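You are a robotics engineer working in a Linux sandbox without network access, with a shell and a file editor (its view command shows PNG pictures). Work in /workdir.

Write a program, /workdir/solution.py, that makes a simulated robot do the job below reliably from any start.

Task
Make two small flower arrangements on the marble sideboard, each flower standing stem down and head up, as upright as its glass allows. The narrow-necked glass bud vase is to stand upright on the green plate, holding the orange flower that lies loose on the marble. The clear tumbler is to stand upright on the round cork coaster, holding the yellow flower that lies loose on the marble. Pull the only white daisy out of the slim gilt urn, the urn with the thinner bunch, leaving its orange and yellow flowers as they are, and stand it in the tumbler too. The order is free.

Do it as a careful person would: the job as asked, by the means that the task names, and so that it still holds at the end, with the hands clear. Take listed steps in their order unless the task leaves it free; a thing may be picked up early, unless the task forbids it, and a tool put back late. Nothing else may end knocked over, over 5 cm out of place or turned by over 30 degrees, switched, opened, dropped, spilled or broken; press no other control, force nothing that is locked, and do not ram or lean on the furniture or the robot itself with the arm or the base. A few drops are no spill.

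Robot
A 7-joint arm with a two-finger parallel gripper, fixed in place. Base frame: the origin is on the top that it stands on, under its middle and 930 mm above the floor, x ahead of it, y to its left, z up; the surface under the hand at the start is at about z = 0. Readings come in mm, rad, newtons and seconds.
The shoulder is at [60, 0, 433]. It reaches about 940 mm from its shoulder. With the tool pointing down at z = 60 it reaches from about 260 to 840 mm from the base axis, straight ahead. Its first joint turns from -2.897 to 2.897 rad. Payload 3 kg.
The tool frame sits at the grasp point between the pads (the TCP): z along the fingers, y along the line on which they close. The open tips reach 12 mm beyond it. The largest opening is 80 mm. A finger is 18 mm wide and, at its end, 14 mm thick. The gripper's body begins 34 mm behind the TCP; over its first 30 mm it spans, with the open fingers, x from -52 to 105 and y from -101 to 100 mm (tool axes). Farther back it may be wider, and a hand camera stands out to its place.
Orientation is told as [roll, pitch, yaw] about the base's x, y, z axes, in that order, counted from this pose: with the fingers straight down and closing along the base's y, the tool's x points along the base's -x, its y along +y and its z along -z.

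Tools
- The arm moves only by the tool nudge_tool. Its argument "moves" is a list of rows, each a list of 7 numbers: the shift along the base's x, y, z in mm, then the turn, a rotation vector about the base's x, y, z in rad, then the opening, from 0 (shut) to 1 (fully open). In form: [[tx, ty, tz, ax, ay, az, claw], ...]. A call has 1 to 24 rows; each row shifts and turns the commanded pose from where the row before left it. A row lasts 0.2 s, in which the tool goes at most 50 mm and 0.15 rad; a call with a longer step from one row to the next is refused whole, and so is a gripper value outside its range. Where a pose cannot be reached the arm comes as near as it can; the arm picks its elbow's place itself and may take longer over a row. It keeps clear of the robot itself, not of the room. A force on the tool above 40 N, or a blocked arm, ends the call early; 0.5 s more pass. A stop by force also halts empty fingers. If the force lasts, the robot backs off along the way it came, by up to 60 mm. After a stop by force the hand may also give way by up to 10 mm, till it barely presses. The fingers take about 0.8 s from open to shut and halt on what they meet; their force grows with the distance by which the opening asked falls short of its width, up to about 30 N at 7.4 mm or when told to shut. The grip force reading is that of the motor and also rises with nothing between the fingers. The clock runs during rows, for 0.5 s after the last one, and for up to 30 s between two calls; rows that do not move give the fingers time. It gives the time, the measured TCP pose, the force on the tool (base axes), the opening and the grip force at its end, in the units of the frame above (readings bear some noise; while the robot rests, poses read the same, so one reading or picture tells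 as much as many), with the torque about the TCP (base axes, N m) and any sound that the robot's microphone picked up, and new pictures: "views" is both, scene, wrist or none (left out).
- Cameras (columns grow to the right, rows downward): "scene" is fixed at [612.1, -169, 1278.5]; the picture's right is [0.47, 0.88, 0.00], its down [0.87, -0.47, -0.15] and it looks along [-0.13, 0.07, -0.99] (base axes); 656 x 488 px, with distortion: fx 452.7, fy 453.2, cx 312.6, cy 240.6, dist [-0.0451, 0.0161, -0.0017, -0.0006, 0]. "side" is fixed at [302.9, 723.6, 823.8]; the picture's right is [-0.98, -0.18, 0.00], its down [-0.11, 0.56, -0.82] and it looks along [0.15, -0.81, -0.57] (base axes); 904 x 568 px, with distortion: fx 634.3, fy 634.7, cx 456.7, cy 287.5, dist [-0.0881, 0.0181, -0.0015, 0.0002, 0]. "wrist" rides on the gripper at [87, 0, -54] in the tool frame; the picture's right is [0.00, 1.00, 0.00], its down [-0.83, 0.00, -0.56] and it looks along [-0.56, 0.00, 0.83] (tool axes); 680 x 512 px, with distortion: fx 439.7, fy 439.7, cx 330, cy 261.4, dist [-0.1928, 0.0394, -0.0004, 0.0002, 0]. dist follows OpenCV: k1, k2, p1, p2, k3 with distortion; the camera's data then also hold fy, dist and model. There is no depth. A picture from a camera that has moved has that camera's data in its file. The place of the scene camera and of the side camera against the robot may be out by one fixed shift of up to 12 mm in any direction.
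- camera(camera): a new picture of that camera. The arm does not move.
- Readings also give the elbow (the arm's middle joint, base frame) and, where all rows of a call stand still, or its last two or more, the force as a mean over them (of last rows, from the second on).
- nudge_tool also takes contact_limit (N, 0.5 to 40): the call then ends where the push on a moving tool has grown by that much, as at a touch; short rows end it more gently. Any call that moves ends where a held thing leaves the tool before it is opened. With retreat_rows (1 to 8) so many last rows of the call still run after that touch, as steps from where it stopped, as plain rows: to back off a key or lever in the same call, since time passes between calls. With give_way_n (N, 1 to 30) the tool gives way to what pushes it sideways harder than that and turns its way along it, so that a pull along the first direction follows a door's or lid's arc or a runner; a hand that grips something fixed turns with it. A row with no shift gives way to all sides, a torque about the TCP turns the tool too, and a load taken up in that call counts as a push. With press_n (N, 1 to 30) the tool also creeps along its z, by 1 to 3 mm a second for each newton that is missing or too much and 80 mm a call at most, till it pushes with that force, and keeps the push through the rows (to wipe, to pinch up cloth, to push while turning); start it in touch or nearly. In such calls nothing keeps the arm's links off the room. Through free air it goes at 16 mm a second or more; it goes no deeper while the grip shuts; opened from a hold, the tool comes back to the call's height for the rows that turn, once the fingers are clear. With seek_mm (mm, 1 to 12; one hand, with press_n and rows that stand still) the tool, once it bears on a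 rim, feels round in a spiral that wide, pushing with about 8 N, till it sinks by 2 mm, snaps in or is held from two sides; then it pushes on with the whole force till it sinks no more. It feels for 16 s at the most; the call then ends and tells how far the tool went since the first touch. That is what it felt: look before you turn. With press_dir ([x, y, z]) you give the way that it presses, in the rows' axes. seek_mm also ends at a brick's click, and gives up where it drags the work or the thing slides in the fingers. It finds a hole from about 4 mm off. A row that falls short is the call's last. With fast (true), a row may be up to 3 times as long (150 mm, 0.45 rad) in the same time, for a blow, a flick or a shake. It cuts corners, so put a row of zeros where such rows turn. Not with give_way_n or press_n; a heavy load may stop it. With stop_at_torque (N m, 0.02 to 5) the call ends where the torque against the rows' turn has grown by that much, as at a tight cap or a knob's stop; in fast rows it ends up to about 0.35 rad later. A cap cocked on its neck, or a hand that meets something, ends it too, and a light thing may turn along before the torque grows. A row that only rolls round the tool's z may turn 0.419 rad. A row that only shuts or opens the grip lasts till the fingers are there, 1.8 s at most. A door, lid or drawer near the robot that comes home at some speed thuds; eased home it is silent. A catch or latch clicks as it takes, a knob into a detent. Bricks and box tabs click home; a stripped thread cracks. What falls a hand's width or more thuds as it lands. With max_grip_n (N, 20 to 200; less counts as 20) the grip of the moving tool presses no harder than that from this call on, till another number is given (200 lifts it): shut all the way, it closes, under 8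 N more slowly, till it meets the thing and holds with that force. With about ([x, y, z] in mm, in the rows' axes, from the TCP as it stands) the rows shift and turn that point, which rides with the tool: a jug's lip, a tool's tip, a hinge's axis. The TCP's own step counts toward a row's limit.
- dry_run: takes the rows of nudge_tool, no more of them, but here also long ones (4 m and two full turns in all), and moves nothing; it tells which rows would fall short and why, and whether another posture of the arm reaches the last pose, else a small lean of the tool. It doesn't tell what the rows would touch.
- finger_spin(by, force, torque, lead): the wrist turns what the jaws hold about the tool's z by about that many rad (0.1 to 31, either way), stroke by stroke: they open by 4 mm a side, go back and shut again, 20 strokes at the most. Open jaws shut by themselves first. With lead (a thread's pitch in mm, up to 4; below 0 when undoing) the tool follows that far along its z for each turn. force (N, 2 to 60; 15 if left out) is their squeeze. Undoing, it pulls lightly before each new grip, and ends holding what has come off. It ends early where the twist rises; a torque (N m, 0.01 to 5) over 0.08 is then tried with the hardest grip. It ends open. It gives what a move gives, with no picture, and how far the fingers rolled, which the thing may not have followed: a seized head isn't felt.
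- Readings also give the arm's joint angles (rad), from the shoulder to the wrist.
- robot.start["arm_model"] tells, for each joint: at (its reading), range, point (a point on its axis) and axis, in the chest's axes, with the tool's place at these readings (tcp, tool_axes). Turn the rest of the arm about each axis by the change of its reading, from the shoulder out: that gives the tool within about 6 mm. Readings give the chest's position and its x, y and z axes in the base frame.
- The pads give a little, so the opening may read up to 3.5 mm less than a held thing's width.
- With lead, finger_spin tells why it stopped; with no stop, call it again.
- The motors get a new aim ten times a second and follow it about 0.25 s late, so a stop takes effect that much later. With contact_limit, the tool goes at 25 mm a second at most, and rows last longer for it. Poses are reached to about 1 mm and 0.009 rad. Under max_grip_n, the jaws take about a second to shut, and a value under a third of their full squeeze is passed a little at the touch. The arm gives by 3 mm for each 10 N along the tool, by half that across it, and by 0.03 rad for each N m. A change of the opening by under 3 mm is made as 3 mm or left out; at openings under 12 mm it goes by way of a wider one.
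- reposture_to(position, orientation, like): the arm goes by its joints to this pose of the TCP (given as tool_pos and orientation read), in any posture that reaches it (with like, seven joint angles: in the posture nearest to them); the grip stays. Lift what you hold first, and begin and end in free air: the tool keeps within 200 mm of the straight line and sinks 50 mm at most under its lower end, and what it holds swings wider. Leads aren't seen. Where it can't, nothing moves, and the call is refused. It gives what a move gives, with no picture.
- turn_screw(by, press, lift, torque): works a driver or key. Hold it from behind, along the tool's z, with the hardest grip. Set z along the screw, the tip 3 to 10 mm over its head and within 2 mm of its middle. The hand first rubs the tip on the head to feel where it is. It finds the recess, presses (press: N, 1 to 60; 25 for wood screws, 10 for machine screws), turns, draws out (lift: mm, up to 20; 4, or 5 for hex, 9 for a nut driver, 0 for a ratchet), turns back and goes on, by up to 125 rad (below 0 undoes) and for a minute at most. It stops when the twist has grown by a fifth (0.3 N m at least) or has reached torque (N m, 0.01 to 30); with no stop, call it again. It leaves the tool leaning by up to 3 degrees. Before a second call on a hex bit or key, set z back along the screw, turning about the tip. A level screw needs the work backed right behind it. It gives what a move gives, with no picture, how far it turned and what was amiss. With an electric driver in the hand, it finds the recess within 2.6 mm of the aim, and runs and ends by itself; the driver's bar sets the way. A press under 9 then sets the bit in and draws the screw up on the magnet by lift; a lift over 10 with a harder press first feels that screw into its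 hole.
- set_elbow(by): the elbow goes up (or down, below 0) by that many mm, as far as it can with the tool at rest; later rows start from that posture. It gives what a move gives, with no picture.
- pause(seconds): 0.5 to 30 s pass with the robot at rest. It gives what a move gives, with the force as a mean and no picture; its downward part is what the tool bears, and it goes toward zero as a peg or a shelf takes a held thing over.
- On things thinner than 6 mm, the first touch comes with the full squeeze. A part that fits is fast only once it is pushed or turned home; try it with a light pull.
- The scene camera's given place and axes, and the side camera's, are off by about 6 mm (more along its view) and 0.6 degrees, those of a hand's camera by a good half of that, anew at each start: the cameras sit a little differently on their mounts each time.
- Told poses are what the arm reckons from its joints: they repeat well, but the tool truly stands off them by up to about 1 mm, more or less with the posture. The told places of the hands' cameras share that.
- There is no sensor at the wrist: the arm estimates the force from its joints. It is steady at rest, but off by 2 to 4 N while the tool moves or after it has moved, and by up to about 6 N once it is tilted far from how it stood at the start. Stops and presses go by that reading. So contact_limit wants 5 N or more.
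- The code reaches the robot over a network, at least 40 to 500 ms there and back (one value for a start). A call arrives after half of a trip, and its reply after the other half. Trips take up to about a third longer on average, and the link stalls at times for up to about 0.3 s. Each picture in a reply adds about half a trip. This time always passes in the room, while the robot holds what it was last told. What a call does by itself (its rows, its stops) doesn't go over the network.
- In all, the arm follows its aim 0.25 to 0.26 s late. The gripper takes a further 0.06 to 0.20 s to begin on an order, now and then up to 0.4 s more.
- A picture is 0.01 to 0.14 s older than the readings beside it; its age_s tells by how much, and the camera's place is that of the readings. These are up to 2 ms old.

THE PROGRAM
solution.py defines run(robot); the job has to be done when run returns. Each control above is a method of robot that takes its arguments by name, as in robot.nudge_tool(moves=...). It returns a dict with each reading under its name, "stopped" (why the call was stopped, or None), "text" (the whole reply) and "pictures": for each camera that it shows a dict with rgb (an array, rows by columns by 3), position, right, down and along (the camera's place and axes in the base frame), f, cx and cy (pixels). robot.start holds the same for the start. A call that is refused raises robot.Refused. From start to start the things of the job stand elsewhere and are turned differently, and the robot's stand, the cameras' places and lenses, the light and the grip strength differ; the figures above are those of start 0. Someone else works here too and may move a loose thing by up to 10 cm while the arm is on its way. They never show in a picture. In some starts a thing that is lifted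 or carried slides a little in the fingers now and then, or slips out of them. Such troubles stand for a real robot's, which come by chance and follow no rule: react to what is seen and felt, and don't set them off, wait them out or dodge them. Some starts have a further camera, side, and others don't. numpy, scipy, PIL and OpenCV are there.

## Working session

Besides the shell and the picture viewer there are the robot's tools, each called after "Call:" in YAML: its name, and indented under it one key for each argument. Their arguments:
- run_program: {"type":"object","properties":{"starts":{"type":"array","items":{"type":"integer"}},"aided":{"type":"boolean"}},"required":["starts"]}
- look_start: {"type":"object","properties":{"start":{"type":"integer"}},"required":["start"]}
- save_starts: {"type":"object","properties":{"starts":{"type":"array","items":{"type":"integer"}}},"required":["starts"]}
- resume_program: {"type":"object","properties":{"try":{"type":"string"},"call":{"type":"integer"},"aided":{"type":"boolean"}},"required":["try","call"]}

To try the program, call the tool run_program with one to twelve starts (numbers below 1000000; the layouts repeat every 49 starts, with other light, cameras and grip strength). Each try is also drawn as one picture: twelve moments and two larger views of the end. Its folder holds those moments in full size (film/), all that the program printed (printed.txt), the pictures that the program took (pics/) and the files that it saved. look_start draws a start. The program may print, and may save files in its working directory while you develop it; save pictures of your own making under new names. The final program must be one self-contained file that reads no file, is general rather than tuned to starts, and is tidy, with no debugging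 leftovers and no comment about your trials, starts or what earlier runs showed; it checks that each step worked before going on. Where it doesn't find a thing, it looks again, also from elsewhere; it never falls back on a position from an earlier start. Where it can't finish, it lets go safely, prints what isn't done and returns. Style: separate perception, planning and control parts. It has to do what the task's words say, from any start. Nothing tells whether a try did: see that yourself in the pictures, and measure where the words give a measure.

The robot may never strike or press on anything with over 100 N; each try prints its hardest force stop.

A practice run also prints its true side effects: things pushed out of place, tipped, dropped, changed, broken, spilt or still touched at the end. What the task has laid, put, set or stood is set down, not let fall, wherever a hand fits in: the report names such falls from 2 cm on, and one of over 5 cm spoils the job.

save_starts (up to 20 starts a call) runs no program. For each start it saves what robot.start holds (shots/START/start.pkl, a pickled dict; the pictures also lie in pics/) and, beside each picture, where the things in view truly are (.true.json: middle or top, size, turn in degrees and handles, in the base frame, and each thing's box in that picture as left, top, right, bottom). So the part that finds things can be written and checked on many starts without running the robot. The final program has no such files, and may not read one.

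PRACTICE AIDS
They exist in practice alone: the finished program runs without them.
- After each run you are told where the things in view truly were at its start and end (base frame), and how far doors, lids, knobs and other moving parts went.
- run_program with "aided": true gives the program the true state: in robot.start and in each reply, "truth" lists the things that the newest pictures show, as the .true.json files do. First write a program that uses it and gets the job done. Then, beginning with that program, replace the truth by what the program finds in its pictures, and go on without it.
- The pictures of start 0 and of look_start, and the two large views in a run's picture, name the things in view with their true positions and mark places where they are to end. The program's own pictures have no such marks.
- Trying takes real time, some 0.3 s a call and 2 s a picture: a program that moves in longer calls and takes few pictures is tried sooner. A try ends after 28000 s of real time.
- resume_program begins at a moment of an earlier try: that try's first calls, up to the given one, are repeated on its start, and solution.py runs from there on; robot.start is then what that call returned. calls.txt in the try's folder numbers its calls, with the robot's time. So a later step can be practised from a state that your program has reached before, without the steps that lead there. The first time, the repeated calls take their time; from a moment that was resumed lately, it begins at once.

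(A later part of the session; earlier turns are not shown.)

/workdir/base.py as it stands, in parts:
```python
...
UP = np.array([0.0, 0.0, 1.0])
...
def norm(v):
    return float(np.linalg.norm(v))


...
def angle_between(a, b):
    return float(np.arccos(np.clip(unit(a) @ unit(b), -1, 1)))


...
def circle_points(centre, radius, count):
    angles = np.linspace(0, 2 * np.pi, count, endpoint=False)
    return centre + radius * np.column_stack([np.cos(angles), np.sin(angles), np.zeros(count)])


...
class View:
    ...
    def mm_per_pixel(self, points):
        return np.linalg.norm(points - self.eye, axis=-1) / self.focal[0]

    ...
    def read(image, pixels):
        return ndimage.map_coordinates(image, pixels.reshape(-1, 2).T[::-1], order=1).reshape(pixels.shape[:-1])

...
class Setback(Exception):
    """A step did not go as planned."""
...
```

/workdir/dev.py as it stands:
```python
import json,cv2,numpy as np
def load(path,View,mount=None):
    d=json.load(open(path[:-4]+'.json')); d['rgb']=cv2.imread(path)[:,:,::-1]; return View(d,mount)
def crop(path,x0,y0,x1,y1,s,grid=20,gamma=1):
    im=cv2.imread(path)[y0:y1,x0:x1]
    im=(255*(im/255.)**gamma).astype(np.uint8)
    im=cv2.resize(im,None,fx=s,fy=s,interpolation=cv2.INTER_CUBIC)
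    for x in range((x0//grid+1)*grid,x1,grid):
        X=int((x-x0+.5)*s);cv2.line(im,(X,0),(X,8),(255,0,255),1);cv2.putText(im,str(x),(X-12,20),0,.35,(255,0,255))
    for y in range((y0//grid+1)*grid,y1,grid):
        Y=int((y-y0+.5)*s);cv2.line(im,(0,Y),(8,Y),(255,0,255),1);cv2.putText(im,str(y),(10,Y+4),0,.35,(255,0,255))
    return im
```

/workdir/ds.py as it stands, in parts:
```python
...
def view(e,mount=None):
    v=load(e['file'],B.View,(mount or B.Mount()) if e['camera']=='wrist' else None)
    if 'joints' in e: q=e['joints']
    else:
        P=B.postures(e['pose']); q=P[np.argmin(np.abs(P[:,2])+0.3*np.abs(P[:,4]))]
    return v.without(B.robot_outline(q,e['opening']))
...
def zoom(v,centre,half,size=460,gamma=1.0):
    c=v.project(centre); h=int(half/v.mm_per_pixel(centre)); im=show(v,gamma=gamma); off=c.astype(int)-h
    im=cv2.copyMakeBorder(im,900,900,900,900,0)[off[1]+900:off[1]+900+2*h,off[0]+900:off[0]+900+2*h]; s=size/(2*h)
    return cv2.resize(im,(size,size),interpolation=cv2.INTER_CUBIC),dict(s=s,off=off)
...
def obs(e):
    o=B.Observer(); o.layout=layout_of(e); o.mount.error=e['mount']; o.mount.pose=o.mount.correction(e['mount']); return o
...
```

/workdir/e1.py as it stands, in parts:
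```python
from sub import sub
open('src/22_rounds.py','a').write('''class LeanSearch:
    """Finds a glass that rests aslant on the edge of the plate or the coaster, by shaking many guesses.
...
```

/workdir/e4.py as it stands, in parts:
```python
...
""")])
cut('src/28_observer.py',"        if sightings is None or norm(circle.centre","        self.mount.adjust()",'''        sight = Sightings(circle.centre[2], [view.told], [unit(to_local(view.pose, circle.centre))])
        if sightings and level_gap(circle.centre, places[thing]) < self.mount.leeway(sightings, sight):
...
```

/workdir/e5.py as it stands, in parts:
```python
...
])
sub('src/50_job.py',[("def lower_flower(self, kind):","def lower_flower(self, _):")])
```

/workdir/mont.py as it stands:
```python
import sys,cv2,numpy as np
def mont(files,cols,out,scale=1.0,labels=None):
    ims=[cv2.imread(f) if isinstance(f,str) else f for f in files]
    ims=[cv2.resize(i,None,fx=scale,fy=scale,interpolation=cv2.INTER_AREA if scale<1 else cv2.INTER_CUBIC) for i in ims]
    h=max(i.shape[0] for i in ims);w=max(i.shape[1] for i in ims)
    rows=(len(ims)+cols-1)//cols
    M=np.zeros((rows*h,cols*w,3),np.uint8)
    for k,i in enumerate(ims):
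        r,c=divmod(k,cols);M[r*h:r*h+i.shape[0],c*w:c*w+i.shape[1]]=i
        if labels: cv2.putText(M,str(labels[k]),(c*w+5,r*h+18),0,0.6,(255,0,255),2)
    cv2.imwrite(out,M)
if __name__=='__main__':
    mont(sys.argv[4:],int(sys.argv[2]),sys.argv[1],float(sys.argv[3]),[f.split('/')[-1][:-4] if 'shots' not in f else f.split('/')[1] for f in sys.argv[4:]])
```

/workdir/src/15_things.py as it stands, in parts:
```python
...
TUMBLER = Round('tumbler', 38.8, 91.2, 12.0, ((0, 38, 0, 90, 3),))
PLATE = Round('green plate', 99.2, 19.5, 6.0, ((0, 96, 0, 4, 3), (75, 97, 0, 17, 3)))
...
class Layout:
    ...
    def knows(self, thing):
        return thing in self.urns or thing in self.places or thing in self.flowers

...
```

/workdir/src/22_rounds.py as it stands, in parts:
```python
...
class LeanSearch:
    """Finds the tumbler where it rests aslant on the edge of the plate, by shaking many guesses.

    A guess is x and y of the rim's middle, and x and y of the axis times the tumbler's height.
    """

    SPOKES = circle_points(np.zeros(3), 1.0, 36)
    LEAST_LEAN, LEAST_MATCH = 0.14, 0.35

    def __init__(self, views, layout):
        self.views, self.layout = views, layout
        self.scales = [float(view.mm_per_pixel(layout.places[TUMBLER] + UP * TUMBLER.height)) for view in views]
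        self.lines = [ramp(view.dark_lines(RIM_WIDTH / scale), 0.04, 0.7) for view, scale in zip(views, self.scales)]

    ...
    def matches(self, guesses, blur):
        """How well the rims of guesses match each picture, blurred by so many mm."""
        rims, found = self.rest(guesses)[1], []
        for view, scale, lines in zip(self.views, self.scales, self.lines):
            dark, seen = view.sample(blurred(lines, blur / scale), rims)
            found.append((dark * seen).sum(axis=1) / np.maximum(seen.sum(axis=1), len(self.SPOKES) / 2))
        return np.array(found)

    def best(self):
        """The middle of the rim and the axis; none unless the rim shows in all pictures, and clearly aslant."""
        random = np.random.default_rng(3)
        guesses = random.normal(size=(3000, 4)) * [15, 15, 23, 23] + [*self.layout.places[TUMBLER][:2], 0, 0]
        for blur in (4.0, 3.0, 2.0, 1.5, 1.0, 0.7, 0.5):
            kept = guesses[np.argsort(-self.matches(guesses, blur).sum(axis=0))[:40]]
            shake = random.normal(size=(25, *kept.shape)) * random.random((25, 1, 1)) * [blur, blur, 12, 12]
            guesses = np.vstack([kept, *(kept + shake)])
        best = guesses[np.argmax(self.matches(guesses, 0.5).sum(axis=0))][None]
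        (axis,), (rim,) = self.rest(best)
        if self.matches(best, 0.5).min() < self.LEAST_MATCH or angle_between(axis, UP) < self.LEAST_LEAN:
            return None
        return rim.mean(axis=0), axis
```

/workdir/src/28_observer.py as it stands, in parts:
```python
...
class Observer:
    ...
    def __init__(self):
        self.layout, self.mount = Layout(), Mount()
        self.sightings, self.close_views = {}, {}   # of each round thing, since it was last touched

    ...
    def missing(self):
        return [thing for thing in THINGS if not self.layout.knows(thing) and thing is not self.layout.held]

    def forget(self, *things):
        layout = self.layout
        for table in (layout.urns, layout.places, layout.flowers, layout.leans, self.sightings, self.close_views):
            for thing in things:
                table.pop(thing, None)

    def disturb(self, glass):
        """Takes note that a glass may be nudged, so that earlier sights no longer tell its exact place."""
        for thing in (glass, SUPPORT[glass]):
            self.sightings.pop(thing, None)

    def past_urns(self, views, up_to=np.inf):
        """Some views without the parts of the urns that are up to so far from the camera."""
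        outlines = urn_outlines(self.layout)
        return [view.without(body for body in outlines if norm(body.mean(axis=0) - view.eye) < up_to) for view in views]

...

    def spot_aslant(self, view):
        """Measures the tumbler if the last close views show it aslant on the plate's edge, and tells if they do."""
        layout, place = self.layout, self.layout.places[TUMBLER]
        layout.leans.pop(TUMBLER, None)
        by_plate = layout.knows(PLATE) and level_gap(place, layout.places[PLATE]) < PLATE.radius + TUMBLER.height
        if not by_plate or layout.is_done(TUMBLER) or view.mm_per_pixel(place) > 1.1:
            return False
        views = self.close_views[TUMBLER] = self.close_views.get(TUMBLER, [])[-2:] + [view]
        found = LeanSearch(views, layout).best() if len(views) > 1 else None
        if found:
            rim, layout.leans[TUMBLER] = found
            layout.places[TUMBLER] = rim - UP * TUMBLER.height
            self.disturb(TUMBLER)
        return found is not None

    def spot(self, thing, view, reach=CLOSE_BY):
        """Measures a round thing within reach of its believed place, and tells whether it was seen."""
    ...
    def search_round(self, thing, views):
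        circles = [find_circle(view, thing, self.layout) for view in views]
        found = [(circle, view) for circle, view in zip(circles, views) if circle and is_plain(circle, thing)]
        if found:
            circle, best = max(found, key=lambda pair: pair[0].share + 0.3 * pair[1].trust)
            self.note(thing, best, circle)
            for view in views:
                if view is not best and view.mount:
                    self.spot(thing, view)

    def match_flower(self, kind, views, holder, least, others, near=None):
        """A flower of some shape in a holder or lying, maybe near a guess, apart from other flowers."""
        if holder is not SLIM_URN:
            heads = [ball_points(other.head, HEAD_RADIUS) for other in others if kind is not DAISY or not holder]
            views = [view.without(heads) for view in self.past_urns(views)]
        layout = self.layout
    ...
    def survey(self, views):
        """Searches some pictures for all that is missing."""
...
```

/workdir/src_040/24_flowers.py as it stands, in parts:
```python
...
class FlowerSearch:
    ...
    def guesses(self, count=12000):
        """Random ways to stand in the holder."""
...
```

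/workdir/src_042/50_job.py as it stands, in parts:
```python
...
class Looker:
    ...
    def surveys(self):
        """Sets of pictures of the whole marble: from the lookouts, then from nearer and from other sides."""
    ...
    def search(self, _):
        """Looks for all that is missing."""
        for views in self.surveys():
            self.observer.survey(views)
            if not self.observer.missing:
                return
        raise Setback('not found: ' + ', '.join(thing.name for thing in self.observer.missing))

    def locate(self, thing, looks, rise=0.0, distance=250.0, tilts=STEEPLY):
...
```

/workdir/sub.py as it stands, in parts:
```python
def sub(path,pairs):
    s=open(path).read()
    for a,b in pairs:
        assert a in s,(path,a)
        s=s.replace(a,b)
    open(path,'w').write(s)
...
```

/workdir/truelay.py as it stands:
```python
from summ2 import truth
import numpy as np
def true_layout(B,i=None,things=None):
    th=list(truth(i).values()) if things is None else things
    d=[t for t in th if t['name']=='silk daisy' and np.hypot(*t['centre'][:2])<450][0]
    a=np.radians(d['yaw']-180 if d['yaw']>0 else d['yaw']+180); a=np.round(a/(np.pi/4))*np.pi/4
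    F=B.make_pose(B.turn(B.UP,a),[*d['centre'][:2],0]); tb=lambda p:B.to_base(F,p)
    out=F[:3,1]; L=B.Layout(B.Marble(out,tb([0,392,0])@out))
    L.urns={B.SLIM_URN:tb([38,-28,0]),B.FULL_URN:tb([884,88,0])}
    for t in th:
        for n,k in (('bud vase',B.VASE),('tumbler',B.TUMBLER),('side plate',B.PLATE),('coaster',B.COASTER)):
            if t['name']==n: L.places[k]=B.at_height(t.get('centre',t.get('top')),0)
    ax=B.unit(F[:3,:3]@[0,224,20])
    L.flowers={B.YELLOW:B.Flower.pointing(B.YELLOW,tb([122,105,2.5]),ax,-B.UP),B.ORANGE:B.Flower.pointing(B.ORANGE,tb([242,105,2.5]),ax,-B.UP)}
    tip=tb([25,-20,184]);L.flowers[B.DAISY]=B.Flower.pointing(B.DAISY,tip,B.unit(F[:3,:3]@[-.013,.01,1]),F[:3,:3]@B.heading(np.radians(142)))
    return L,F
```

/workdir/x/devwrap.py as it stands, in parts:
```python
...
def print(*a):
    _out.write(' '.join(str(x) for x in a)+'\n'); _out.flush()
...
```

```bash
cd /workdir && for i in 1 2 3 4 5 6 7 8; do echo "== $i"; sed -n '/# edge/,$p' runs/047_start$i/dev.txt | grep -E "# edge|lean|Setback|^[a-z]" | cut -c1-170 | head -22; done
```

```text
== 1
# edge radius 117.29442165701562
Setback: induced.
search  t 85 cpu 8 mount [-2.5 -0.2  3.7 -0.3  0.2 -0.3]
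pick_glass tumbler t 101 cpu 9 mount [-2.5 -0.2  3.7 -0.3  0.2 -0.3]
      lean 2 (array([579.9, -89.3,  96.4]), np.float64(22.9)) [([594.0, -80.0, 55.0], 23)]
      lean 3 (array([579.8, -89.2,  96.5]), np.float64(22.8)) [([594.0, -80.0, 55.0], 23)]
      lean 3 (array([579.4, -89.2,  96.5]), np.float64(22.2)) [([594.0, -80.0, 55.0], 23)]
place_glass tumbler t 133 cpu 13 mount [-2.9  0.   3.9 -0.2  0.2 -0.3]
go_to_lookout  t 157 cpu 14 mount [-3.1  0.2  4.4 -0.2  0.3 -0.3]
== 2
# edge radius 98.68225294659753
Setback: induced.
search  t 69 cpu 7 mount [-1.8  1.5 -2.2  0.2  0.6 -0. ]
Setback: not found: tumbler.
search  t 161 cpu 9 mount [-1.8  1.5 -2.2  0.2  0.6 -0. ]
Setback: not found: tumbler.
pick_glass bud vase t 256 cpu 12 mount [-1.8  1.5 -2.2  0.2  0.6 -0. ]
place_glass bud vase t 286 cpu 13 mount [-1.8  2.2 -2.5  0.3  0.6 -0. ]
search  t 302 cpu 13 mount [-1.8  2.2 -2.5  0.3  0.6 -0. ]
Setback: not found: tumbler.
search  t 391 cpu 15 mount [-1.8  2.2 -2.5  0.3  0.6 -0. ]
Setback: not found: tumbler.
inspect bud vase t 472 cpu 18 mount [-1.8  2.2 -2.5  0.3  0.6 -0. ]
pick_flower orange flower t 483 cpu 18 mount [-1.4  2.2 -2.2  0.3  0.6 -0.1]
insert_flower orange flower t 510 cpu 19 mount [-1.4  2.2 -2.2  0.3  0.6 -0.1]
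go_to_lookout  t 551 cpu 23 mount [-1.5  2.2 -2.3  0.2  0.6 -0.2]
== 3
# edge radius 81.00293926264293
Setback: induced.
search  t 78 cpu 9 mount [ 3.5 -2.  -2.8 -0.1  0.  -0. ]
pick_glass tumbler t 115 cpu 11 mount [ 3.5 -2.  -2.8 -0.1  0.  -0. ]
      lean 2 (array([695.8, -18.1, 102.8]), np.float64(19.2)) [([694.0, -32.0, 60.0], 18)]
      lean 3 (array([695.6, -17.9, 102.7]), np.float64(18.9)) [([694.0, -32.0, 60.0], 18)]
      lean 3 (array([695.3, -17.6, 102.6]), np.float64(18.4)) [([694.0, -32.0, 60.0], 18)]
      lean 3 (array([695.4, -17.8, 102.6]), np.float64(18.2)) [([694.0, -32.0, 60.0], 18)]
place_glass tumbler t 174 cpu 42 mount [ 3.5 -2.  -2.8 -0.1  0.  -0. ]
go_to_lookout  t 201 cpu 43 mount [ 3.7 -1.9 -3.2 -0.1 -0.  -0. ]
== 4
# edge radius 98.8985554809038
Setback: induced.
search  t 90 cpu 13 mount [ 0.2  3.9 -1.  -0.  -0.   0.1]
Setback: not found: tumbler.
search  t 171 cpu 16 mount [ 0.2  3.9 -1.  -0.  -0.   0.1]
Setback: not found: tumbler.
pick_glass bud vase t 252 cpu 18 mount [ 0.2  3.9 -1.  -0.  -0.   0.1]
place_glass bud vase t 284 cpu 19 mount [ 0.2  4.3 -0.8  0.  -0.   0.1]
search  t 300 cpu 19 mount [ 0.2  4.3 -0.8  0.  -0.   0.1]
Setback: not found: tumbler.
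search  t 385 cpu 25 mount [ 0.2  4.3 -0.8  0.  -0.   0.1]
Setback: not found: tumbler.
inspect bud vase t 481 cpu 35 mount [ 0.2  4.3 -0.8  0.  -0.   0.1]
pick_flower orange flower t 499 cpu 39 mount [ 0.6  4.5 -0.7  0.1 -0.1  0.1]
insert_flower orange flower t 530 cpu 44 mount [ 0.6  4.5 -0.7  0.1 -0.1  0.1]
go_to_lookout  t 570 cpu 47 mount [ 0.6  4.5 -0.9  0.1 -0.1  0.1]
== 5
# edge radius 114.82645679450741
Setback: induced.
search  t 72 cpu 7 mount [ 1.3 -1.2  1.1  0.1  0.2 -0. ]
pick_glass tumbler t 109 cpu 8 mount [ 1.3 -1.2  1.1  0.1  0.2 -0. ]
      lean 2 (array([ 421.2, -590.3,   97.3]), np.float64(22.3)) [([433.0, -577.0, 56.0], 24)]
      lean 3 (array([ 421.1, -590.3,   97. ]), np.float64(22.4)) [([433.0, -577.0, 56.0], 24)]
      lean 3 (array([ 420.8, -590.4,   96.2]), np.float64(24.6)) [([433.0, -577.0, 56.0], 24)]
      lean 3 (array([ 420.8, -590.1,   96.1]), np.float64(25.4)) [([433.0, -577.0, 56.0], 24)]
place_glass tumbler t 154 cpu 12 mount [ 1.3 -1.2  1.1  0.1  0.2 -0. ]
go_to_lookout  t 182 cpu 12 mount [ 0.9 -1.   1.7  0.1  0.2 -0. ]
== 6
# edge radius 92.31561123367115
Setback: induced.
search  t 61 cpu 7 mount [ 1.  -2.3 -0.1  0.1  0.1 -0.1]
pick_glass tumbler t 108 cpu 9 mount [ 1.  -2.3 -0.1  0.1  0.1 -0.1]
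      lean 2 (array([773.3,  65.9, 102.4]), np.float64(23.5)) [([758.0, 55.0, 62.0], 24)]
      lean 3 (array([773.3,  65.7, 102.6]), np.float64(24.3)) [([758.0, 55.0, 62.0], 24)]
      lean 3 (array([773. ,  65.5, 102.6]), np.float64(23.7)) [([758.0, 55.0, 62.0], 24)]
      lean 3 (array([773. ,  65.6, 102.5]), np.float64(22.5)) [([758.0, 55.0, 62.0], 24)]
place_glass tumbler t 143 cpu 13 mount [ 1.  -2.3 -0.1  0.1  0.1 -0.1]
go_to_lookout  t 170 cpu 13 mount [ 0.9 -2.3 -0.1  0.1  0.1 -0.1]
== 7
# edge radius 101.18635128982567
Setback: induced.
search  t 59 cpu 7 mount [-3.1  2.7  3.5 -0.3  0.2 -0. ]
pick_glass tumbler t 70 cpu 7 mount [-3.1  2.7  3.5 -0.3  0.2 -0. ]
      lean 2 (array([ 453.2, -517.8,   95.4]), np.float64(28.6)) [([476.0, -517.0, 56.0], 30)]
      lean 3 (array([ 453.2, -517.5,   95.3]), np.float64(28.9)) [([476.0, -517.0, 56.0], 30)]
      lean 3 (array([ 453.7, -517. ,   95.3]), np.float64(28.8)) [([476.0, -517.0, 56.0], 30)]
      lean 3 (array([ 453.9, -517.1,   95.3]), np.float64(28.7)) [([476.0, -517.0, 56.0], 30)]
place_glass tumbler t 103 cpu 11 mount [-3.1  2.7  3.5 -0.3  0.2 -0. ]
go_to_lookout  t 127 cpu 11 mount [-3.3  2.6  3.6 -0.3  0.2 -0. ]
== 8
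# edge radius 83.36026290049897
Setback: induced.
search  t 82 cpu 7 mount [-0.6  3.  -7.1 -0.  -0.1 -0.1]
Setback: not found: tumbler.
search  t 183 cpu 10 mount [-0.6  3.  -7.1 -0.  -0.1 -0.1]
Setback: not found: tumbler.
pick_glass bud vase t 276 cpu 13 mount [-0.6  3.  -7.1 -0.  -0.1 -0.1]
place_glass bud vase t 309 cpu 14 mount [-0.4  3.1 -7.3 -0.  -0.2 -0.2]
search  t 326 cpu 14 mount [-0.4  3.1 -7.3 -0.  -0.2 -0.2]
pick_glass tumbler t 343 cpu 15 mount [-0.4  3.1 -7.3 -0.  -0.2 -0.2]
      lean 2 (array([780.9,  48.4, 101.2]), np.float64(9.5)) [([777.0, 54.0, 57.0], 9)]
      lean 3 (array([780.9,  48.3, 101.2]), np.float64(9.5)) [([777.0, 54.0, 57.0], 9)]
      lean 3 (array([780.7,  48.3, 101.3]), np.float64(9.6)) [([777.0, 54.0, 57.0], 9)]
place_glass tumbler t 391 cpu 24 mount [-0.3  3.1 -7.3 -0.  -0.2 -0.2]
go_to_lookout  t 424 cpu 25 mount [-0.3  3.2 -7.3 -0.  -0.2 -0.2]
```

```bash
cd /workdir && sed -n '/# edge/,$p' runs/047_start8/dev.txt | cut -c1-170 | head -100 | grep -v match | head -90; python3 - <<'EOF'
from ds import *
from mont import mont
log=lg.read('runs/047_start8')
k=[i for i,e in enumerate(log) if 'surveys' in e['label'] and e['t']>82 and e['t']<183]
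print([(i,log[i]['label']) for i in k])
ims=[]
for i in k[:9]:
    v=view(log[i]); im,_=zoom(v,np.array([780,48,80.]),110,330); ims.append(im)
while len(ims)<9: ims.append(ims[0]*0)
cv2.imwrite('v.png',np.vstack([np.hstack(ims[j:j+3]) for j in (0,3,6)]))
EOF
```

```text
# edge radius 83.36026290049897
Setback: induced.
search  t 82 cpu 7 mount [-0.6  3.  -7.1 -0.  -0.1 -0.1]
   [9 surveys<search] t 98 open 36.0
      CHANGED tumbler [ 891. -203.   46.] -> [725.  18.  61.] 20
   [10 surveys<search] t 99 open 36.0
   [11 surveys<search] t 102 open 36.0
   [12 look<surveys] t 106 open 36.0
      begin a place to look from cost 3.8 posture off 0.01
   [13 look<surveys] t 114 open 36.0
   [14 look<surveys] t 118 open 36.0
   [15 look<surveys] t 128 open 36.0
   [16 look<surveys] t 134 open 36.0
   [17 look<surveys] t 146 open 36.0
   [18 look<surveys] t 150 open 36.0
      begin a place to look from cost 4.4 posture off 0.01
   [19 look<surveys] t 158 open 36.0
   [20 look<surveys] t 162 open 36.0
   [21 look<surveys] t 172 open 36.0
   [22 look<surveys] t 177 open 36.0
      begin a place to look from cost 0.5 posture off 0.18
   [23 look<surveys] t 183 open 36.0
Setback: not found: tumbler.
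search  t 183 cpu 10 mount [-0.6  3.  -7.1 -0.  -0.1 -0.1]
   [24 surveys<search] t 191 open 36.0
   [25 surveys<search] t 193 open 36.0
   [26 surveys<search] t 196 open 36.0
   [27 look<surveys] t 200 open 36.0
      begin a place to look from cost 3.8 posture off 0.01
   [28 look<surveys] t 208 open 36.0
   [29 look<surveys] t 212 open 36.0
   [30 look<surveys] t 222 open 36.0
   [31 look<surveys] t 227 open 36.0
   [32 look<surveys] t 239 open 36.0
   [33 look<surveys] t 243 open 36.0
      begin a place to look from cost 4.4 posture off 0.01
   [34 look<surveys] t 251 open 36.0
   [35 look<surveys] t 255 open 36.0
   [36 look<surveys] t 265 open 36.0
   [37 look<surveys] t 269 open 36.0
   [38 look<surveys] t 276 open 36.0
Setback: not found: tumbler.
pick_glass bud vase t 276 cpu 13 mount [-0.6  3.  -7.1 -0.  -0.1 -0.1]
   [39 look<locate] t 282 open 64.0
      spot green plate True [792.6   6.2   0. ] err [ 0.6 -0.8]
   [40 look<locate] t 287 open 64.0
      spot bud vase True [ 471.8 -219.     0. ] err [-0.2  0. ]
   [41 look<locate] t 294 open 64.0
      spot bud vase True [ 471.7 -218.9    0. ] err [-0.3  0.1]
   [42 pick_glass] t 299 open 64.0
      spot bud vase True [ 471.7 -219.     0. ] err [-0.3 -0. ]
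   [43 pick_glass] t 303 open 64.0
      spot bud vase True [ 471.7 -219.1    0. ] err [-0.3 -0.1]
place_glass bud vase t 309 cpu 14 mount [-0.4  3.1 -7.3 -0.  -0.2 -0.2]
   [44 place_glass<_edge] t 316 open 19.2
      true in hand [-28.2   1.5  49.6] tilt 6
      CHANGED tumbler [725.  18.  61.] -> [783.  64.  64.] 11
      lies_still True
      touch True short 16.3 stopped in row 16: the force on the tool changed by as much as was asked; the commanded pose now lies on the row's line, as far along as the t
   [45 lower_glass<_lower] t 326 open 64.4
      CHANGED bud vase [792.   0. 115.] -> [786. -21.  81.] 0
      CHANGED tumbler [783.  64.  64.] -> [777.  54.  57.] 9
      spot bud vase True [785.9 -20.4   6. ] err [-0.1  0.6]
search  t 326 cpu 14 mount [-0.4  3.1 -7.3 -0.  -0.2 -0.2]
   [46 surveys<search] t 337 open 64.4
   [47 surveys<search] t 338 open 64.4
   [48 surveys<search] t 343 open 64.4
      spot tumbler False [784.8  49.4   6. ] err [ 7.8 -4.6]
pick_glass tumbler t 343 cpu 15 mount [-0.4  3.1 -7.3 -0.  -0.2 -0.2]
   [49 look<locate] t 354 open 36.4
      spot cork coaster True [ 696.9 -196.2    0. ] err [-0.1 -0.2]
   [50 look<locate] t 357 open 36.4
      spot tumbler True [781.   50.4   6. ] err [ 4.  -3.6]
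   [51 look<locate] t 363 open 36.4
      lean 2 (array([780.9,  48.4, 101.2]), np.float64(9.5)) [([777.0, 54.0, 57.0], 9)]
      spot tumbler True [780.9  48.4  10. ] err [ 3.9 -5.6]
      begin take the tumbler cost 7.9 posture off 0.02
   [52 pick_glass] t 380 open 36.4
      lean 3 (array([780.9,  48.3, 101.2]), np.float64(9.5)) [([777.0, 54.0, 57.0], 9)]
      spot tumbler True [780.9  48.3  10. ] err [ 3.9 -5.7]
   [53 pick_glass] t 384 open 36.4
      lean 3 (array([780.7,  48.3, 101.3]), np.float64(9.6)) [([777.0, 54.0, 57.0], 9)]
      spot tumbler True [780.7  48.3  10.1] err [ 3.7 -5.7]
place_glass tumbler t 391 cpu 24 mount [-0.3  3.1 -7.3 -0.  -0.2 -0.2]
   [54 place_glass<_edge] t 399 open 5.0
      true in hand [-9.8 34.6 37.4] tilt 0
      lies_still True
      touch True short 13.6 stopped in row 17: the force on the tool changed by as much as was asked; the commanded pose now lies on the row's line, as far along as the t
   [55 lower_glass<_lower] t 409 open 36.0
      spot tumbler True [ 696.  -195.1    6. ] err [ 0.  -0.1]
[(9, '9 surveys<search'), (10, '10 surveys<search'), (11, '11 surveys<search'), (12, '12 look<surveys'), (13, '13 look<surveys'), (14, '14 look<surveys'), (15, '15 look<surveys'), (16, '16 look<surveys'), (17, '17 look<surveys'), (18, '18 look<surveys'), (19, '19 look<surveys'), (20, '20 look<surveys'), (21, '21 look<surveys'), (22, '22 look<surveys'), (23, '23 look<surveys')]
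```

View /workdir/v.png

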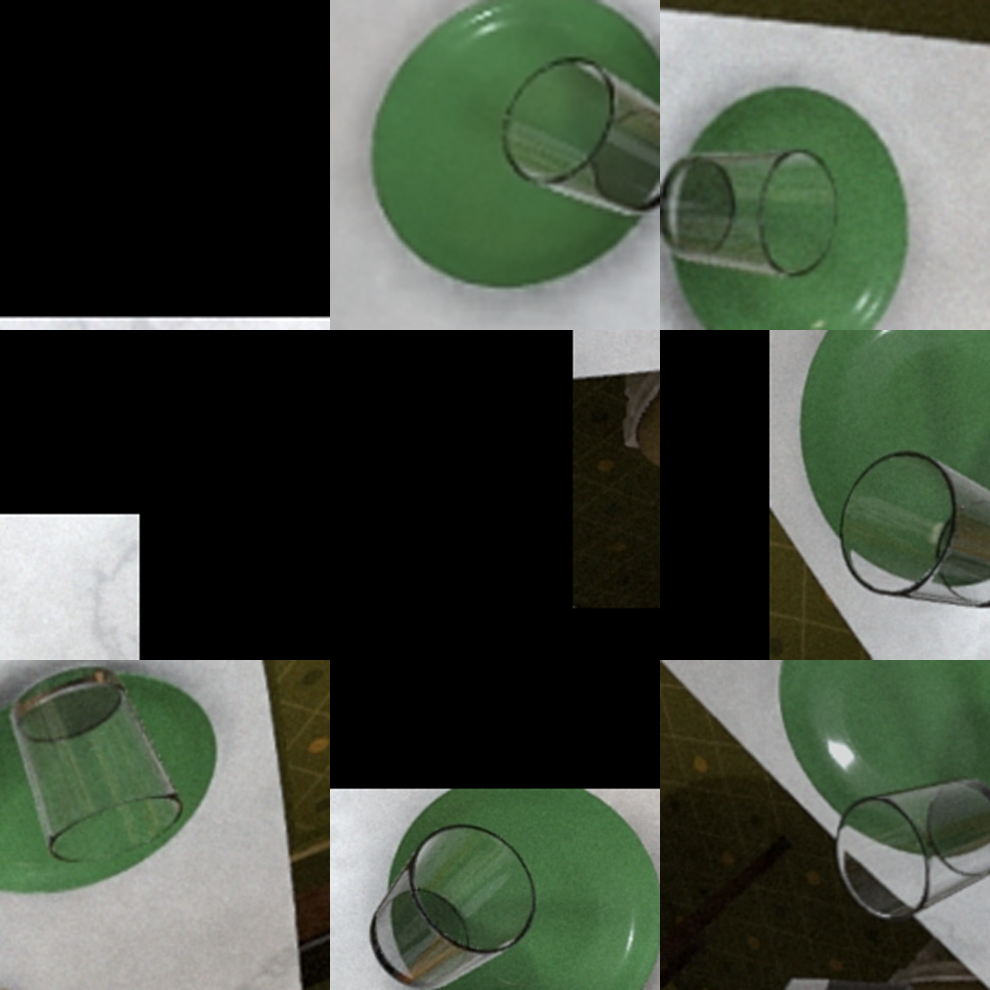

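```bash
cd /workdir && python3 - <<'EOF'
from sub import sub
sub('src/22_rounds.py',[
("""    def __init__(self, views, layout):
        self.views, self.layout = views, layout
        self.scales = [float(view.mm_per_pixel(layout.places[TUMBLER] + UP * TUMBLER.height)) for view in views]
""","""    def __init__(self, views, layout, places):
        self.views, self.layout, self.places = views, layout, np.array(places)
        self.scales = [float(view.mm_per_pixel(self.places + UP * TUMBLER.height).mean()) for view in views]
"""),
("""    \"\"\"Finds the tumbler where it rests aslant on the edge of the plate, by shaking many guesses.
""","""    \"\"\"Finds the tumbler where it rests aslant on the edge of the plate, by shaking many guesses round some places.
"""),
("""        guesses = random.normal(size=(3000, 4)) * [15, 15, 23, 23] + [*self.layout.places[TUMBLER][:2], 0, 0]
""","""        guesses = np.vstack([random.normal([x, y, 0, 0], [15, 15, 23, 23], (3000, 4)) for x, y, _ in self.places])
""")])
sub('src/28_observer.py',[
("""    def spot_aslant(self, view):
""","""    def find_aslant(self, views, places):
        \"\"\"Takes in the tumbler if some views show it aslant near one of some places, and tells whether they do.\"\"\"
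        found = LeanSearch(views, self.layout, places).best()
        if found:
            rim, self.layout.leans[TUMBLER] = found
            self.layout.places[TUMBLER] = rim - UP * TUMBLER.height
            self.disturb(TUMBLER)
        return found is not None

    def spot_aslant(self, view):
"""),
("""        found = LeanSearch(views, layout).best() if len(views) > 1 else None
        if found:
            rim, layout.leans[TUMBLER] = found
            layout.places[TUMBLER] = rim - UP * TUMBLER.height
            self.disturb(TUMBLER)
        return found is not None
""","""        return len(views) > 1 and self.find_aslant(views, [place])
"""),
("""                    self.spot(thing, view)

""","""                    self.spot(thing, view)
        elif thing is TUMBLER and self.layout.knows(PLATE):
            for view in views:
                if view.mount and self.find_aslant([view], circle_points(self.layout.places[PLATE], PLATE.radius, 12)):
                    break

""")])
EOF
./build.sh x/edge.py; cat > t47.py <<'EOF'
from ds import *
import sys
B.LeanSearch.LEAST_MATCH=0; B.LeanSearch.LEAST_LEAN=0
_m=B.LeanSearch.matches; last=[0]
def m(s,g,b):
    r=_m(s,g,b)
    if len(g)==1: last[0]=r.min()
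    return r
B.LeanSearch.matches=m
for r in sorted(glob.glob(sys.argv[1])):
    log=lg.read(r); out=[]; true=None; n=0
    for k,e in enumerate(log[:-1]):
        for t in e['things']:
            if t['name']=='tumbler' and 'centre' in t: true=t
        if 'surveys' in e['label'] and e['camera']=='wrist':
            o=next((obs(x) for x in log[k:] if 'green plate' in x['places']),None)
            if o is None: continue
            n+=1
            if n>14: break
            v=o.past_urns([view(e,o.mount)])[0]; t0=time.time()
            rim,a=B.LeanSearch([v],o.layout,B.circle_points(o.layout.places[B.PLATE],B.PLATE.radius,12)).best()
            c=rim-a*45
            out.append('%d/%d°/%s'%(last[0]*100,np.degrees(B.angle_between(a,B.UP)),'-' if true is None else '%d'%B.norm(c-true['centre'])))
    print(r[5:],true and true.get('tilt'),' '.join(out),'%.1f'%(time.time()-t0))
EOF
python3 t47.py 'runs/047_*' & python3 t47.py 'runs/041_*' > o1.txt; wait; cat o1.txt
```

```text
047_start1 0 14/41°/252 13/55°/85 53/36°/14 38/25°/2 0.3
047_start2 87 0/10°/262 8/46°/98 0/10°/298 26/62°/264 6/53°/119 0/10°/298 12/43°/69 7/32°/244 10/10°/38 12/35°/113 0/10°/298 0/48°/112 18/22°/180 9/42°/124 0.3
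047_start3 0 2/47°/333 10/55°/269 5/50°/326 6/34°/403 1/49°/132 40/17°/1 3/31°/130 0/10°/140 28/51°/67 67/26°/20 0.3
047_start4 87 14/24°/283 4/44°/86 9/48°/333 9/43°/295 9/35°/238 20/38°/111 9/40°/220 20/50°/275 5/59°/303 42/50°/214 29/45°/255 20/57°/100 20/31°/343 9/45°/299 0.3
047_start5 0 4/51°/311 6/59°/212 21/18°/11 20/24°/79 8/54°/182 25/12°/186 31/40°/64 67/26°/3 0.3
047_start6 0 0/10°/294 9/55°/209 0/10°/185 25/35°/83 0/10°/185 74/28°/166 37/32°/18 35/38°/64 27/28°/54 63/5°/16 0.3
047_start7 0 0/10°/292 9/43°/91 0/10°/252 36/31°/1 0.3
047_start8 20 0/61°/303 8/53°/344 0/35°/150 24/34°/55 0/44°/93 0/10°/198 59/18°/2 23/19°/2 53/18°/1 28/13°/87 0/10°/198 0/10°/198 21/31°/26 57/18°/1 0.3
041_start100 0 0/10°/270 11/58°/288 0.3
041_start101 0 1/44°/341 9/59°/265 3/44°/356 4/15°/394 0.3
041_start102 0 8/39°/273 4/43°/88 0.3
041_start103 0 1/51°/289 8/56°/244 0.3
041_start104 0 0/10°/304 9/56°/219 0.3
041_start105 0 0/10°/281 6/54°/169 0.3
041_start106 0 0/43°/311 9/26°/87 0.3
041_start107 0 3/40°/278 4/50°/301 0.3
041_start108 0 4/41°/240 8/56°/211 0.3
041_start109 0 20/31°/364 16/25°/355 0.3
041_start110 0 11/45°/81 10/56°/74 0.3
041_start111 0 8/40°/285 7/61°/288 7/49°/296 9/36°/409 0.3
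```

```bash
cd /workdir && python3 - <<'EOF'
from sub import sub
sub('src/22_rounds.py',[
("""    def best(self):
        \"\"\"The middle of the rim and the axis; none unless the rim shows in all pictures, and clearly aslant.\"\"\"
""","""    def best(self, needed):
        \"\"\"The middle of the rim and the axis; none unless the rim shows in so many pictures, and clearly aslant.\"\"\"
"""),
("""        if self.matches(best, 0.5).min() < self.LEAST_MATCH or angle_between(axis, UP) < self.LEAST_LEAN:
""","""        if (self.matches(best, 0.5) > self.LEAST_MATCH).sum() < needed or angle_between(axis, UP) < self.LEAST_LEAN:
""")])
sub('src/28_observer.py',[
("""    def find_aslant(self, views, places):
        \"\"\"Takes in the tumbler if some views show it aslant near one of some places, and tells whether they do.\"\"\"
        found = LeanSearch(views, self.layout, places).best()
""","""    def find_aslant(self, views, places, needed):
        \"\"\"Takes in the tumbler if so many views show it aslant near one of some places, and tells whether they do.\"\"\"
        found = LeanSearch(views, self.layout, places).best(needed)
"""),
("self.find_aslant(views, [place])","self.find_aslant(views, [place], len(views))"),
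("""        elif thing is TUMBLER and self.layout.knows(PLATE):
            for view in views:
                if view.mount and self.find_aslant([view], circle_points(self.layout.places[PLATE], PLATE.radius, 12)):
                    break

""","""
    def search_aslant(self, views):
        \"\"\"Searches the plate's edge for the tumbler, if that is missing.\"\"\"
        if TUMBLER in self.missing and self.layout.knows(PLATE):
            edge = circle_points(self.layout.places[PLATE], PLATE.radius, 12)
            self.find_aslant([view for view in self.past_urns(views) if view.mount], edge, 2)

""")])
sub('src/50_job.py',[
("""        for views in self.surveys():
            self.observer.survey(views)
            if not self.observer.missing:
                return
        raise Setback('not found: ' + ', '.join(thing.name for thing in self.observer.missing))
""","""        observer, all_views = self.observer, []
        for views in self.surveys():
            observer.survey(views)
            all_views += views
            if not observer.missing:
                return
        observer.search_aslant(all_views)
        if observer.missing:
            raise Setback('not found: ' + ', '.join(thing.name for thing in observer.missing))
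""")])
EOF
sed -i 's/lambda s,r: print(.      lean./lambda s,r,n: print("      lean"/' x/edge.py
./build.sh x/edge.py; cat > t47.py <<'EOF'
from ds import *
import sys
_m=B.LeanSearch.matches; last=[0]
def m(s,g,b):
    r=_m(s,g,b)
    if len(g)==1: last[0]=r[:,0]
    return r
B.LeanSearch.matches=m
for r in sorted(glob.glob(sys.argv[1])):
    log=lg.read(r); true=None; vs=[]
    k0=next(k for k,e in enumerate(log) if k>5 and 'surveys' in e['label'])
    for e in log[k0:k0+15]:
        if 'surveys' not in e['label']: break
        for t in e['things']:
            if t['name']=='tumbler' and 'centre' in t: true=t
        o=obs(e); vs.append(view(e,o.mount))
    o.forget(B.TUMBLER); t0=time.time(); o.search_aslant(vs); L=o.layout
    print(r[5:],len(vs),true and true.get('tilt'),(last[0]*100).astype(int),*((L.places[B.TUMBLER]+B.UP*91-45*L.leans[B.TUMBLER]-true['centre'],np.degrees(B.angle_between(L.leans[B.TUMBLER],B.UP))) if L.knows(B.TUMBLER) else ()),'%.1f'%(time.time()-t0))
EOF
python3 t47.py 'runs/047_*'
```

```text
047_start1 3 23 [50 34] 0.5
047_start2 15 87 [ 0  0  0  0  0  1  1 10  0  0  0  7  1 31] 2.1
047_start3 7 18 [ 0 28  0  0 65 65] [ 0.1 -3.3  0.8] 21.49511475465852 0.9
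047_start4 15 87 [ 0  5  0  0  0  2  1 12  0  0 43  1  0  3] 2.2
047_start5 7 24 [13 23  0  0 46 66] [1.7 1.2 0.3] 24.770748494546584 1.0
047_start6 9 24 [ 0 20  0 23 43 46 43 52] [-0.8 -1.3  0. ] 25.537211440922377 1.3
047_start7 3 30 [ 0 36] 0.5
047_start8 15 20 [ 0 15  0  0 54 13 42 32  0  0 10 51 64 16] [ 0.2 -1.3 -1.1] 18.94112515812922 2.3
```

Call:
run_program:
  starts: [8,9]
  aided: true

```text
start 8: the program ran to its end; ended at 397 s after 178 calls; force stops 0; side effects: none; picture: runs/048_start8/film.png
truly, at the start (base frame, mm): spare silk marigold middle [430.0, -16.0, 13.0], turned 180.0 degrees; bud vase top [472.0, -219.0, 12.0], turned -27.0 degrees; bud vase middle [472.0, -219.0, 75.0], turned -27.0 degrees; side plate top [792.0, 7.0, 6.0], turned 19.0 degrees; tumbler middle [891.0, -203.0, 46.0], turned -79.0 degrees; coaster top [697.0, -196.0, 6.0], turned 103.0 degrees; silk daisy middle [188.0, -235.0, 319.0], turned -180.0 degrees; spare silk marigold middle [310.0, -16.0, 13.0], turned 180.0 degrees; silk marigold middle [293.0, -226.0, 288.0], turned 180.0 degrees; silk marigold middle [303.0, -293.0, 282.0], turned -180.0 degrees; silk marigold middle [281.0, -332.0, 285.0], turned 180.0 degrees; silk marigold middle [273.0, -192.0, 289.0], turned -180.0 degrees; silk marigold middle [227.0, -357.0, 288.0], turned 180.0 degrees; silk marigold middle [303.0, -261.0, 251.0], turned -180.0 degrees; silk marigold middle [299.0, -319.0, 254.0], turned -180.0 degrees; silk marigold middle [168.0, -334.0, 283.0], turned -180.0 degrees
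truly, at the end (base frame, mm): spare silk marigold middle [430.0, -16.0, 13.0], turned 180.0 degrees; bud vase top [472.0, -219.0, 12.0], turned -27.0 degrees; bud vase middle [472.0, -219.0, 75.0], turned -27.0 degrees; side plate top [791.0, 6.0, 6.0], turned 18.0 degrees; tumbler middle [700.0, -197.0, 52.0], turned -132.0 degrees; coaster top [697.0, -196.0, 6.0], turned 103.0 degrees; silk daisy middle [188.0, -235.0, 319.0], turned -180.0 degrees; tumbler top [700.0, -196.0, 18.0], turned -132.0 degrees; spare silk marigold middle [310.0, -16.0, 13.0], turned 180.0 degrees; silk marigold middle [273.0, -192.0, 289.0], turned -180.0 degrees; silk marigold middle [293.0, -226.0, 288.0], turned 180.0 degrees; silk marigold middle [200.0, -178.0, 278.0], turned 180.0 degrees; silk marigold middle [303.0, -293.0, 282.0], turned -180.0 degrees
truly, parts that move: silver drawer slides from 0 (shut) to 400 (open) mm: 0 at the start, 0 to 0 on the way, 0 at the end; drawer key turns from 0 (shut) to 90 (open) degrees: -0 at the start, -0 to -0 on the way, -0 at the end; silver drawer ring turns from 0 (shut) to 120 (open) degrees: 0 at the start, 0 to 0 on the way, 0 at the end

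start 9: the program ran to its end; ended at 281 s after 145 calls; force stops 0; side effects: none; picture: runs/048_start9/film.png
truly, at the start (base frame, mm): spare silk marigold middle [328.0, -351.0, 13.0], turned 135.0 degrees; bud vase top [149.0, -462.0, 12.0], turned 144.0 degrees; bud vase middle [149.0, -462.0, 75.0], turned 144.0 degrees; side plate top [523.0, -445.0, 6.0], turned -76.0 degrees; tumbler middle [598.0, -676.0, 46.0], turned 84.0 degrees; coaster top [361.0, -597.0, 6.0], turned -134.0 degrees; silk daisy middle [3.0, -335.0, 319.0], turned 135.0 degrees; tumbler top [598.0, -676.0, 12.0], turned 84.0 degrees; spare silk marigold middle [243.0, -266.0, 13.0], turned 135.0 degrees; silk marigold middle [92.0, -364.0, 289.0], turned 135.0 degrees; silk marigold middle [51.0, -303.0, 278.0], turned 135.0 degrees; silk marigold middle [83.0, -402.0, 288.0], turned 135.0 degrees; silk marigold middle [69.0, -322.0, 251.0], turned 135.0 degrees
truly, at the end (base frame, mm): spare silk marigold middle [328.0, -351.0, 13.0], turned 135.0 degrees; bud vase top [522.0, -443.0, 18.0], turned -137.0 degrees; bud vase middle [522.0, -443.0, 81.0], turned -137.0 degrees; side plate top [523.0, -445.0, 6.0], turned -76.0 degrees; tumbler middle [669.0, -704.0, 46.0], turned 90.0 degrees; coaster top [361.0, -597.0, 6.0], turned -134.0 degrees; silk daisy middle [3.0, -335.0, 319.0], turned 135.0 degrees; tumbler top [669.0, -704.0, 12.0], turned 90.0 degrees; spare silk marigold middle [243.0, -266.0, 13.0], turned 135.0 degrees; silk marigold middle [92.0, -364.0, 289.0], turned 135.0 degrees; silk marigold middle [51.0, -303.0, 278.0], turned 135.0 degrees; silk marigold middle [83.0, -402.0, 288.0], turned 135.0 degrees; silk marigold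 middle [-26.0, -303.0, 287.0], turned 135.0 degrees; silk marigold middle [69.0, -322.0, 251.0], turned 135.0 degrees; silk marigold middle [43.0, -456.0, 282.0], turned 135.0 degrees
truly, parts that move: crystal drop turns from -50 (shut) to 50 (open) degrees: 0 at the start, 0 to 0 on the way, 0 at the end; drawer key turns from 0 (shut) to 90 (open) degrees: -0 at the start, -0 to -0 on the way, -0 at the end; silver drawer slides from 0 (shut) to 400 (open) mm: 0 at the start, 0 to 0 on the way, 0 at the end; silver drawer ring turns from 0 (shut) to 120 (open) degrees: 0 at the start, 0 to 0 on the way, 0 at the end
```

```bash
cd /workdir && sed -n '/# edge/,$p' runs/048_start8/dev.txt | grep -E "# edge|lean|Setback|^[a-z]|CHANGED" | cut -c1-170 | head -22; cut -c1-150 runs/048_start9/dev.txt | grep -v match | head -90
```

```text
# edge radius 83.36026290049897
Setback: induced.
search  t 83 cpu 7 mount [-0.4  2.9 -7.2 -0.  -0.2 -0.1]
      CHANGED tumbler [ 891. -203.   46.] -> [725.  20.  61.] 20
pick_glass tumbler t 186 cpu 10 mount [-0.4  2.9 -7.2 -0.  -0.2 -0.1]
Setback: the tumbler is not where it was.
search  t 215 cpu 11 mount [-0.4  2.9 -7.2 -0.  -0.2 -0.1]
      lean 14 (array([740.1,  17.3, 102.6]), np.float64(19.6)) [([725.0, 20.0, 61.0], 20)]
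pick_glass tumbler t 310 cpu 16 mount [-0.4  2.9 -7.2 -0.  -0.2 -0.1]
      lean 2 (array([739.8,  17.5, 102.6]), np.float64(19.4)) [([725.0, 20.0, 61.0], 20)]
      lean 3 (array([739.7,  17.3, 102.6]), np.float64(19.1)) [([725.0, 20.0, 61.0], 20)]
      lean 3 (array([739.8,  17.3, 102.6]), np.float64(19.7)) [([725.0, 20.0, 61.0], 20)]
      lean 3 (array([739.5,  17.4, 102.6]), np.float64(20.8)) [([725.0, 20.0, 61.0], 20)]
place_glass tumbler t 354 cpu 19 mount [-0.4  2.9 -7.2 -0.  -0.2 -0.1]
go_to_lookout  t 388 cpu 20 mount [-0.3  3.1 -7.2 -0.  -0.2 -0.1]
   [0 __init__<__init__] t 1 open 80.1
search  t 1 cpu 1 mount [0. 0. 0. 0. 0. 0.]
   [1 surveys<search] t 15 open 80.1
   [2 surveys<search] t 16 open 80.1
   [3 surveys<search] t 19 open 80.1
      spot green plate False [ 524.8 -448.7    0. ] err [ 1.8 -3.7]
      spot cork coaster True [ 362.  -600.8    0. ] err [ 1.  -3.8]
      spot bud vase False [ 152.6 -465.3    0. ] err [ 3.6 -3.3]
      spot tumbler False [ 601.4 -678.4    0. ] err [ 3.4 -2.4]
   [4 look<surveys] t 27 open 80.1
   [5 look<surveys] t 35 open 80.1
pick_glass tumbler t 35 cpu 6 mount [0. 0. 0. 0. 0. 0.]
   [6 look<locate] t 44 open 35.4
      spot cork coaster True [ 358.6 -596.6    0. ] err [-2.4  0.4]
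   [7 look<locate] t 47 open 35.4
      spot tumbler True [ 597.6 -674.1    0. ] err [-0.4  1.9]
   [8 look<locate] t 56 open 35.4
      spot tumbler True [ 597.5 -675.7    0. ] err [-0.5  0.3]
   [9 pick_glass] t 69 open 35.4
      CHANGED tumbler [ 598. -676.   46.] -> [ 669. -704.   46.] 0
      spot tumbler True [ 664.1 -703.2    0. ] err [-4.9  0.8]
Setback: the tumbler has moved.
pick_glass tumbler t 70 cpu 8 mount [-1.7 -2.3 -0.1 -0.1 -0.1  0.1]
   [10 look<locate] t 75 open 35.4
      spot cork coaster True [ 360.1 -596.6    0. ] err [-0.9  0.4]
   [11 look<locate] t 79 open 35.4
      spot tumbler True [ 667.6 -702.9    0. ] err [-1.4  1.1]
   [12 look<locate] t 83 open 35.4
      spot tumbler True [ 667.8 -703.2    0. ] err [-1.2  0.8]
Setback: no way was found to take the tumbler.
pick_glass tumbler t 83 cpu 8 mount [-1.8 -2.  -4.5 -0.1 -0.2  0.1]
   [13 look<locate] t 88 open 35.4
      spot cork coaster True [ 360.1 -596.8    0. ] err [-0.9  0.2]
   [14 look<locate] t 95 open 35.4
      spot tumbler True [ 668.1 -703.1    0. ] err [-0.9  0.9]
   [15 look<locate] t 103 open 35.4
      spot tumbler True [ 668.3 -703.5    0. ] err [-0.7  0.5]
Setback: no way was found to take the tumbler.
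pick_glass tumbler t 103 cpu 9 mount [-1.7 -2.2 -5.1 -0.1 -0.2  0.1]
   [16 look<locate] t 108 open 35.4
      spot cork coaster True [ 359.9 -596.8    0. ] err [-1.1  0.2]
   [17 look<locate] t 114 open 35.4
      spot tumbler True [ 668.3 -703.3    0. ] err [-0.7  0.7]
   [18 look<locate] t 121 open 35.4
      spot tumbler True [ 668.4 -703.2    0. ] err [-0.6  0.8]
Setback: no way was found to take the tumbler.
pick_glass tumbler t 121 cpu 10 mount [-1.7 -2.2 -5.2 -0.1 -0.2  0.1]
   [19 look<locate] t 128 open 35.4
      spot cork coaster True [ 359.9 -596.7    0. ] err [-1.1  0.3]
   [20 look<locate] t 135 open 35.4
      spot tumbler True [ 668.3 -703.     0. ] err [-0.7  1. ]
   [21 look<locate] t 142 open 35.4
      spot tumbler True [ 668.4 -703.1    0. ] err [-0.6  0.9]
Setback: no way was found to take the tumbler.
pick_glass bud vase t 142 cpu 10 mount [-1.6 -2.2 -5.4 -0.1 -0.2  0.1]
   [22 look<locate] t 148 open 63.6
      spot green plate True [ 521.9 -444.8    0. ] err [-1.1  0.2]
   [23 look<locate] t 153 open 63.6
      spot bud vase True [ 148.7 -461.4    0. ] err [-0.3  0.6]
   [24 look<locate] t 160 open 63.6
      spot bud vase True [ 148.6 -461.5    0. ] err [-0.4  0.5]
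      begin take the bud vase cost 2.6 posture off 0.05
   [25 pick_glass] t 166 open 63.6
      spot bud vase True [ 148.6 -461.4    0. ] err [-0.4  0.6]
   [26 pick_glass] t 169 open 63.6
      spot bud vase True [ 148.7 -461.3    0. ] err [-0.3  0.7]
place_glass bud vase t 175 cpu 11 mount [-1.6 -2.5 -5.4 -0.2 -0.2  0.1]
   [27 place_glass<_edge] t 181 open 19.2
      true in hand [-50.6   0.5  22.3] tilt 0
      lies_still True
      touch True short 13.3 stopped in row 16: the force on the tool changed by as much as was asked; the commanded pose now lies on the row's line, a
   [28 lower_glass<_lower] t 191 open 63.9
      spot bud vase True [ 520.9 -443.1    6. ] err [-1.1 -0.1]
pick_glass tumbler t 191 cpu 11 mount [-1.6 -2.5 -5.4 -0.2 -0.2  0.1]
   [29 look<locate] t 198 open 35.7
      spot cork coaster True [ 360.  -596.7    0. ] err [-1.   0.3]
   [30 look<locate] t 205 open 35.7
      spot tumbler True [ 668.4 -703.1    0. ] err [-0.6  0.9]
   [31 look<locate] t 213 open 35.7
      spot tumbler True [ 668.4 -703.3    0. ] err [-0.6  0.7]
Setback: no way was found to take the tumbler.
pick_glass tumbler t 213 cpu 12 mount [-1.6 -2.5 -5.4 -0.2 -0.2  0.1]
   [32 look<locate] t 218 open 35.7
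      spot cork coaster True [ 360.  -596.7    0. ] err [-1.   0.3]
   [33 look<locate] t 225 open 35.7
      spot tumbler True [ 668.3 -703.2    0. ] err [-0.7  0.8]
   [34 look<locate] t 232 open 35.7
      spot tumbler True [ 668.3 -703.3    0. ] err [-0.7  0.7]
Setback: no way was found to take the tumbler.
pick_glass tumbler t 232 cpu 13 mount [-1.5 -2.5 -5.5 -0.2 -0.2  0.1]
```

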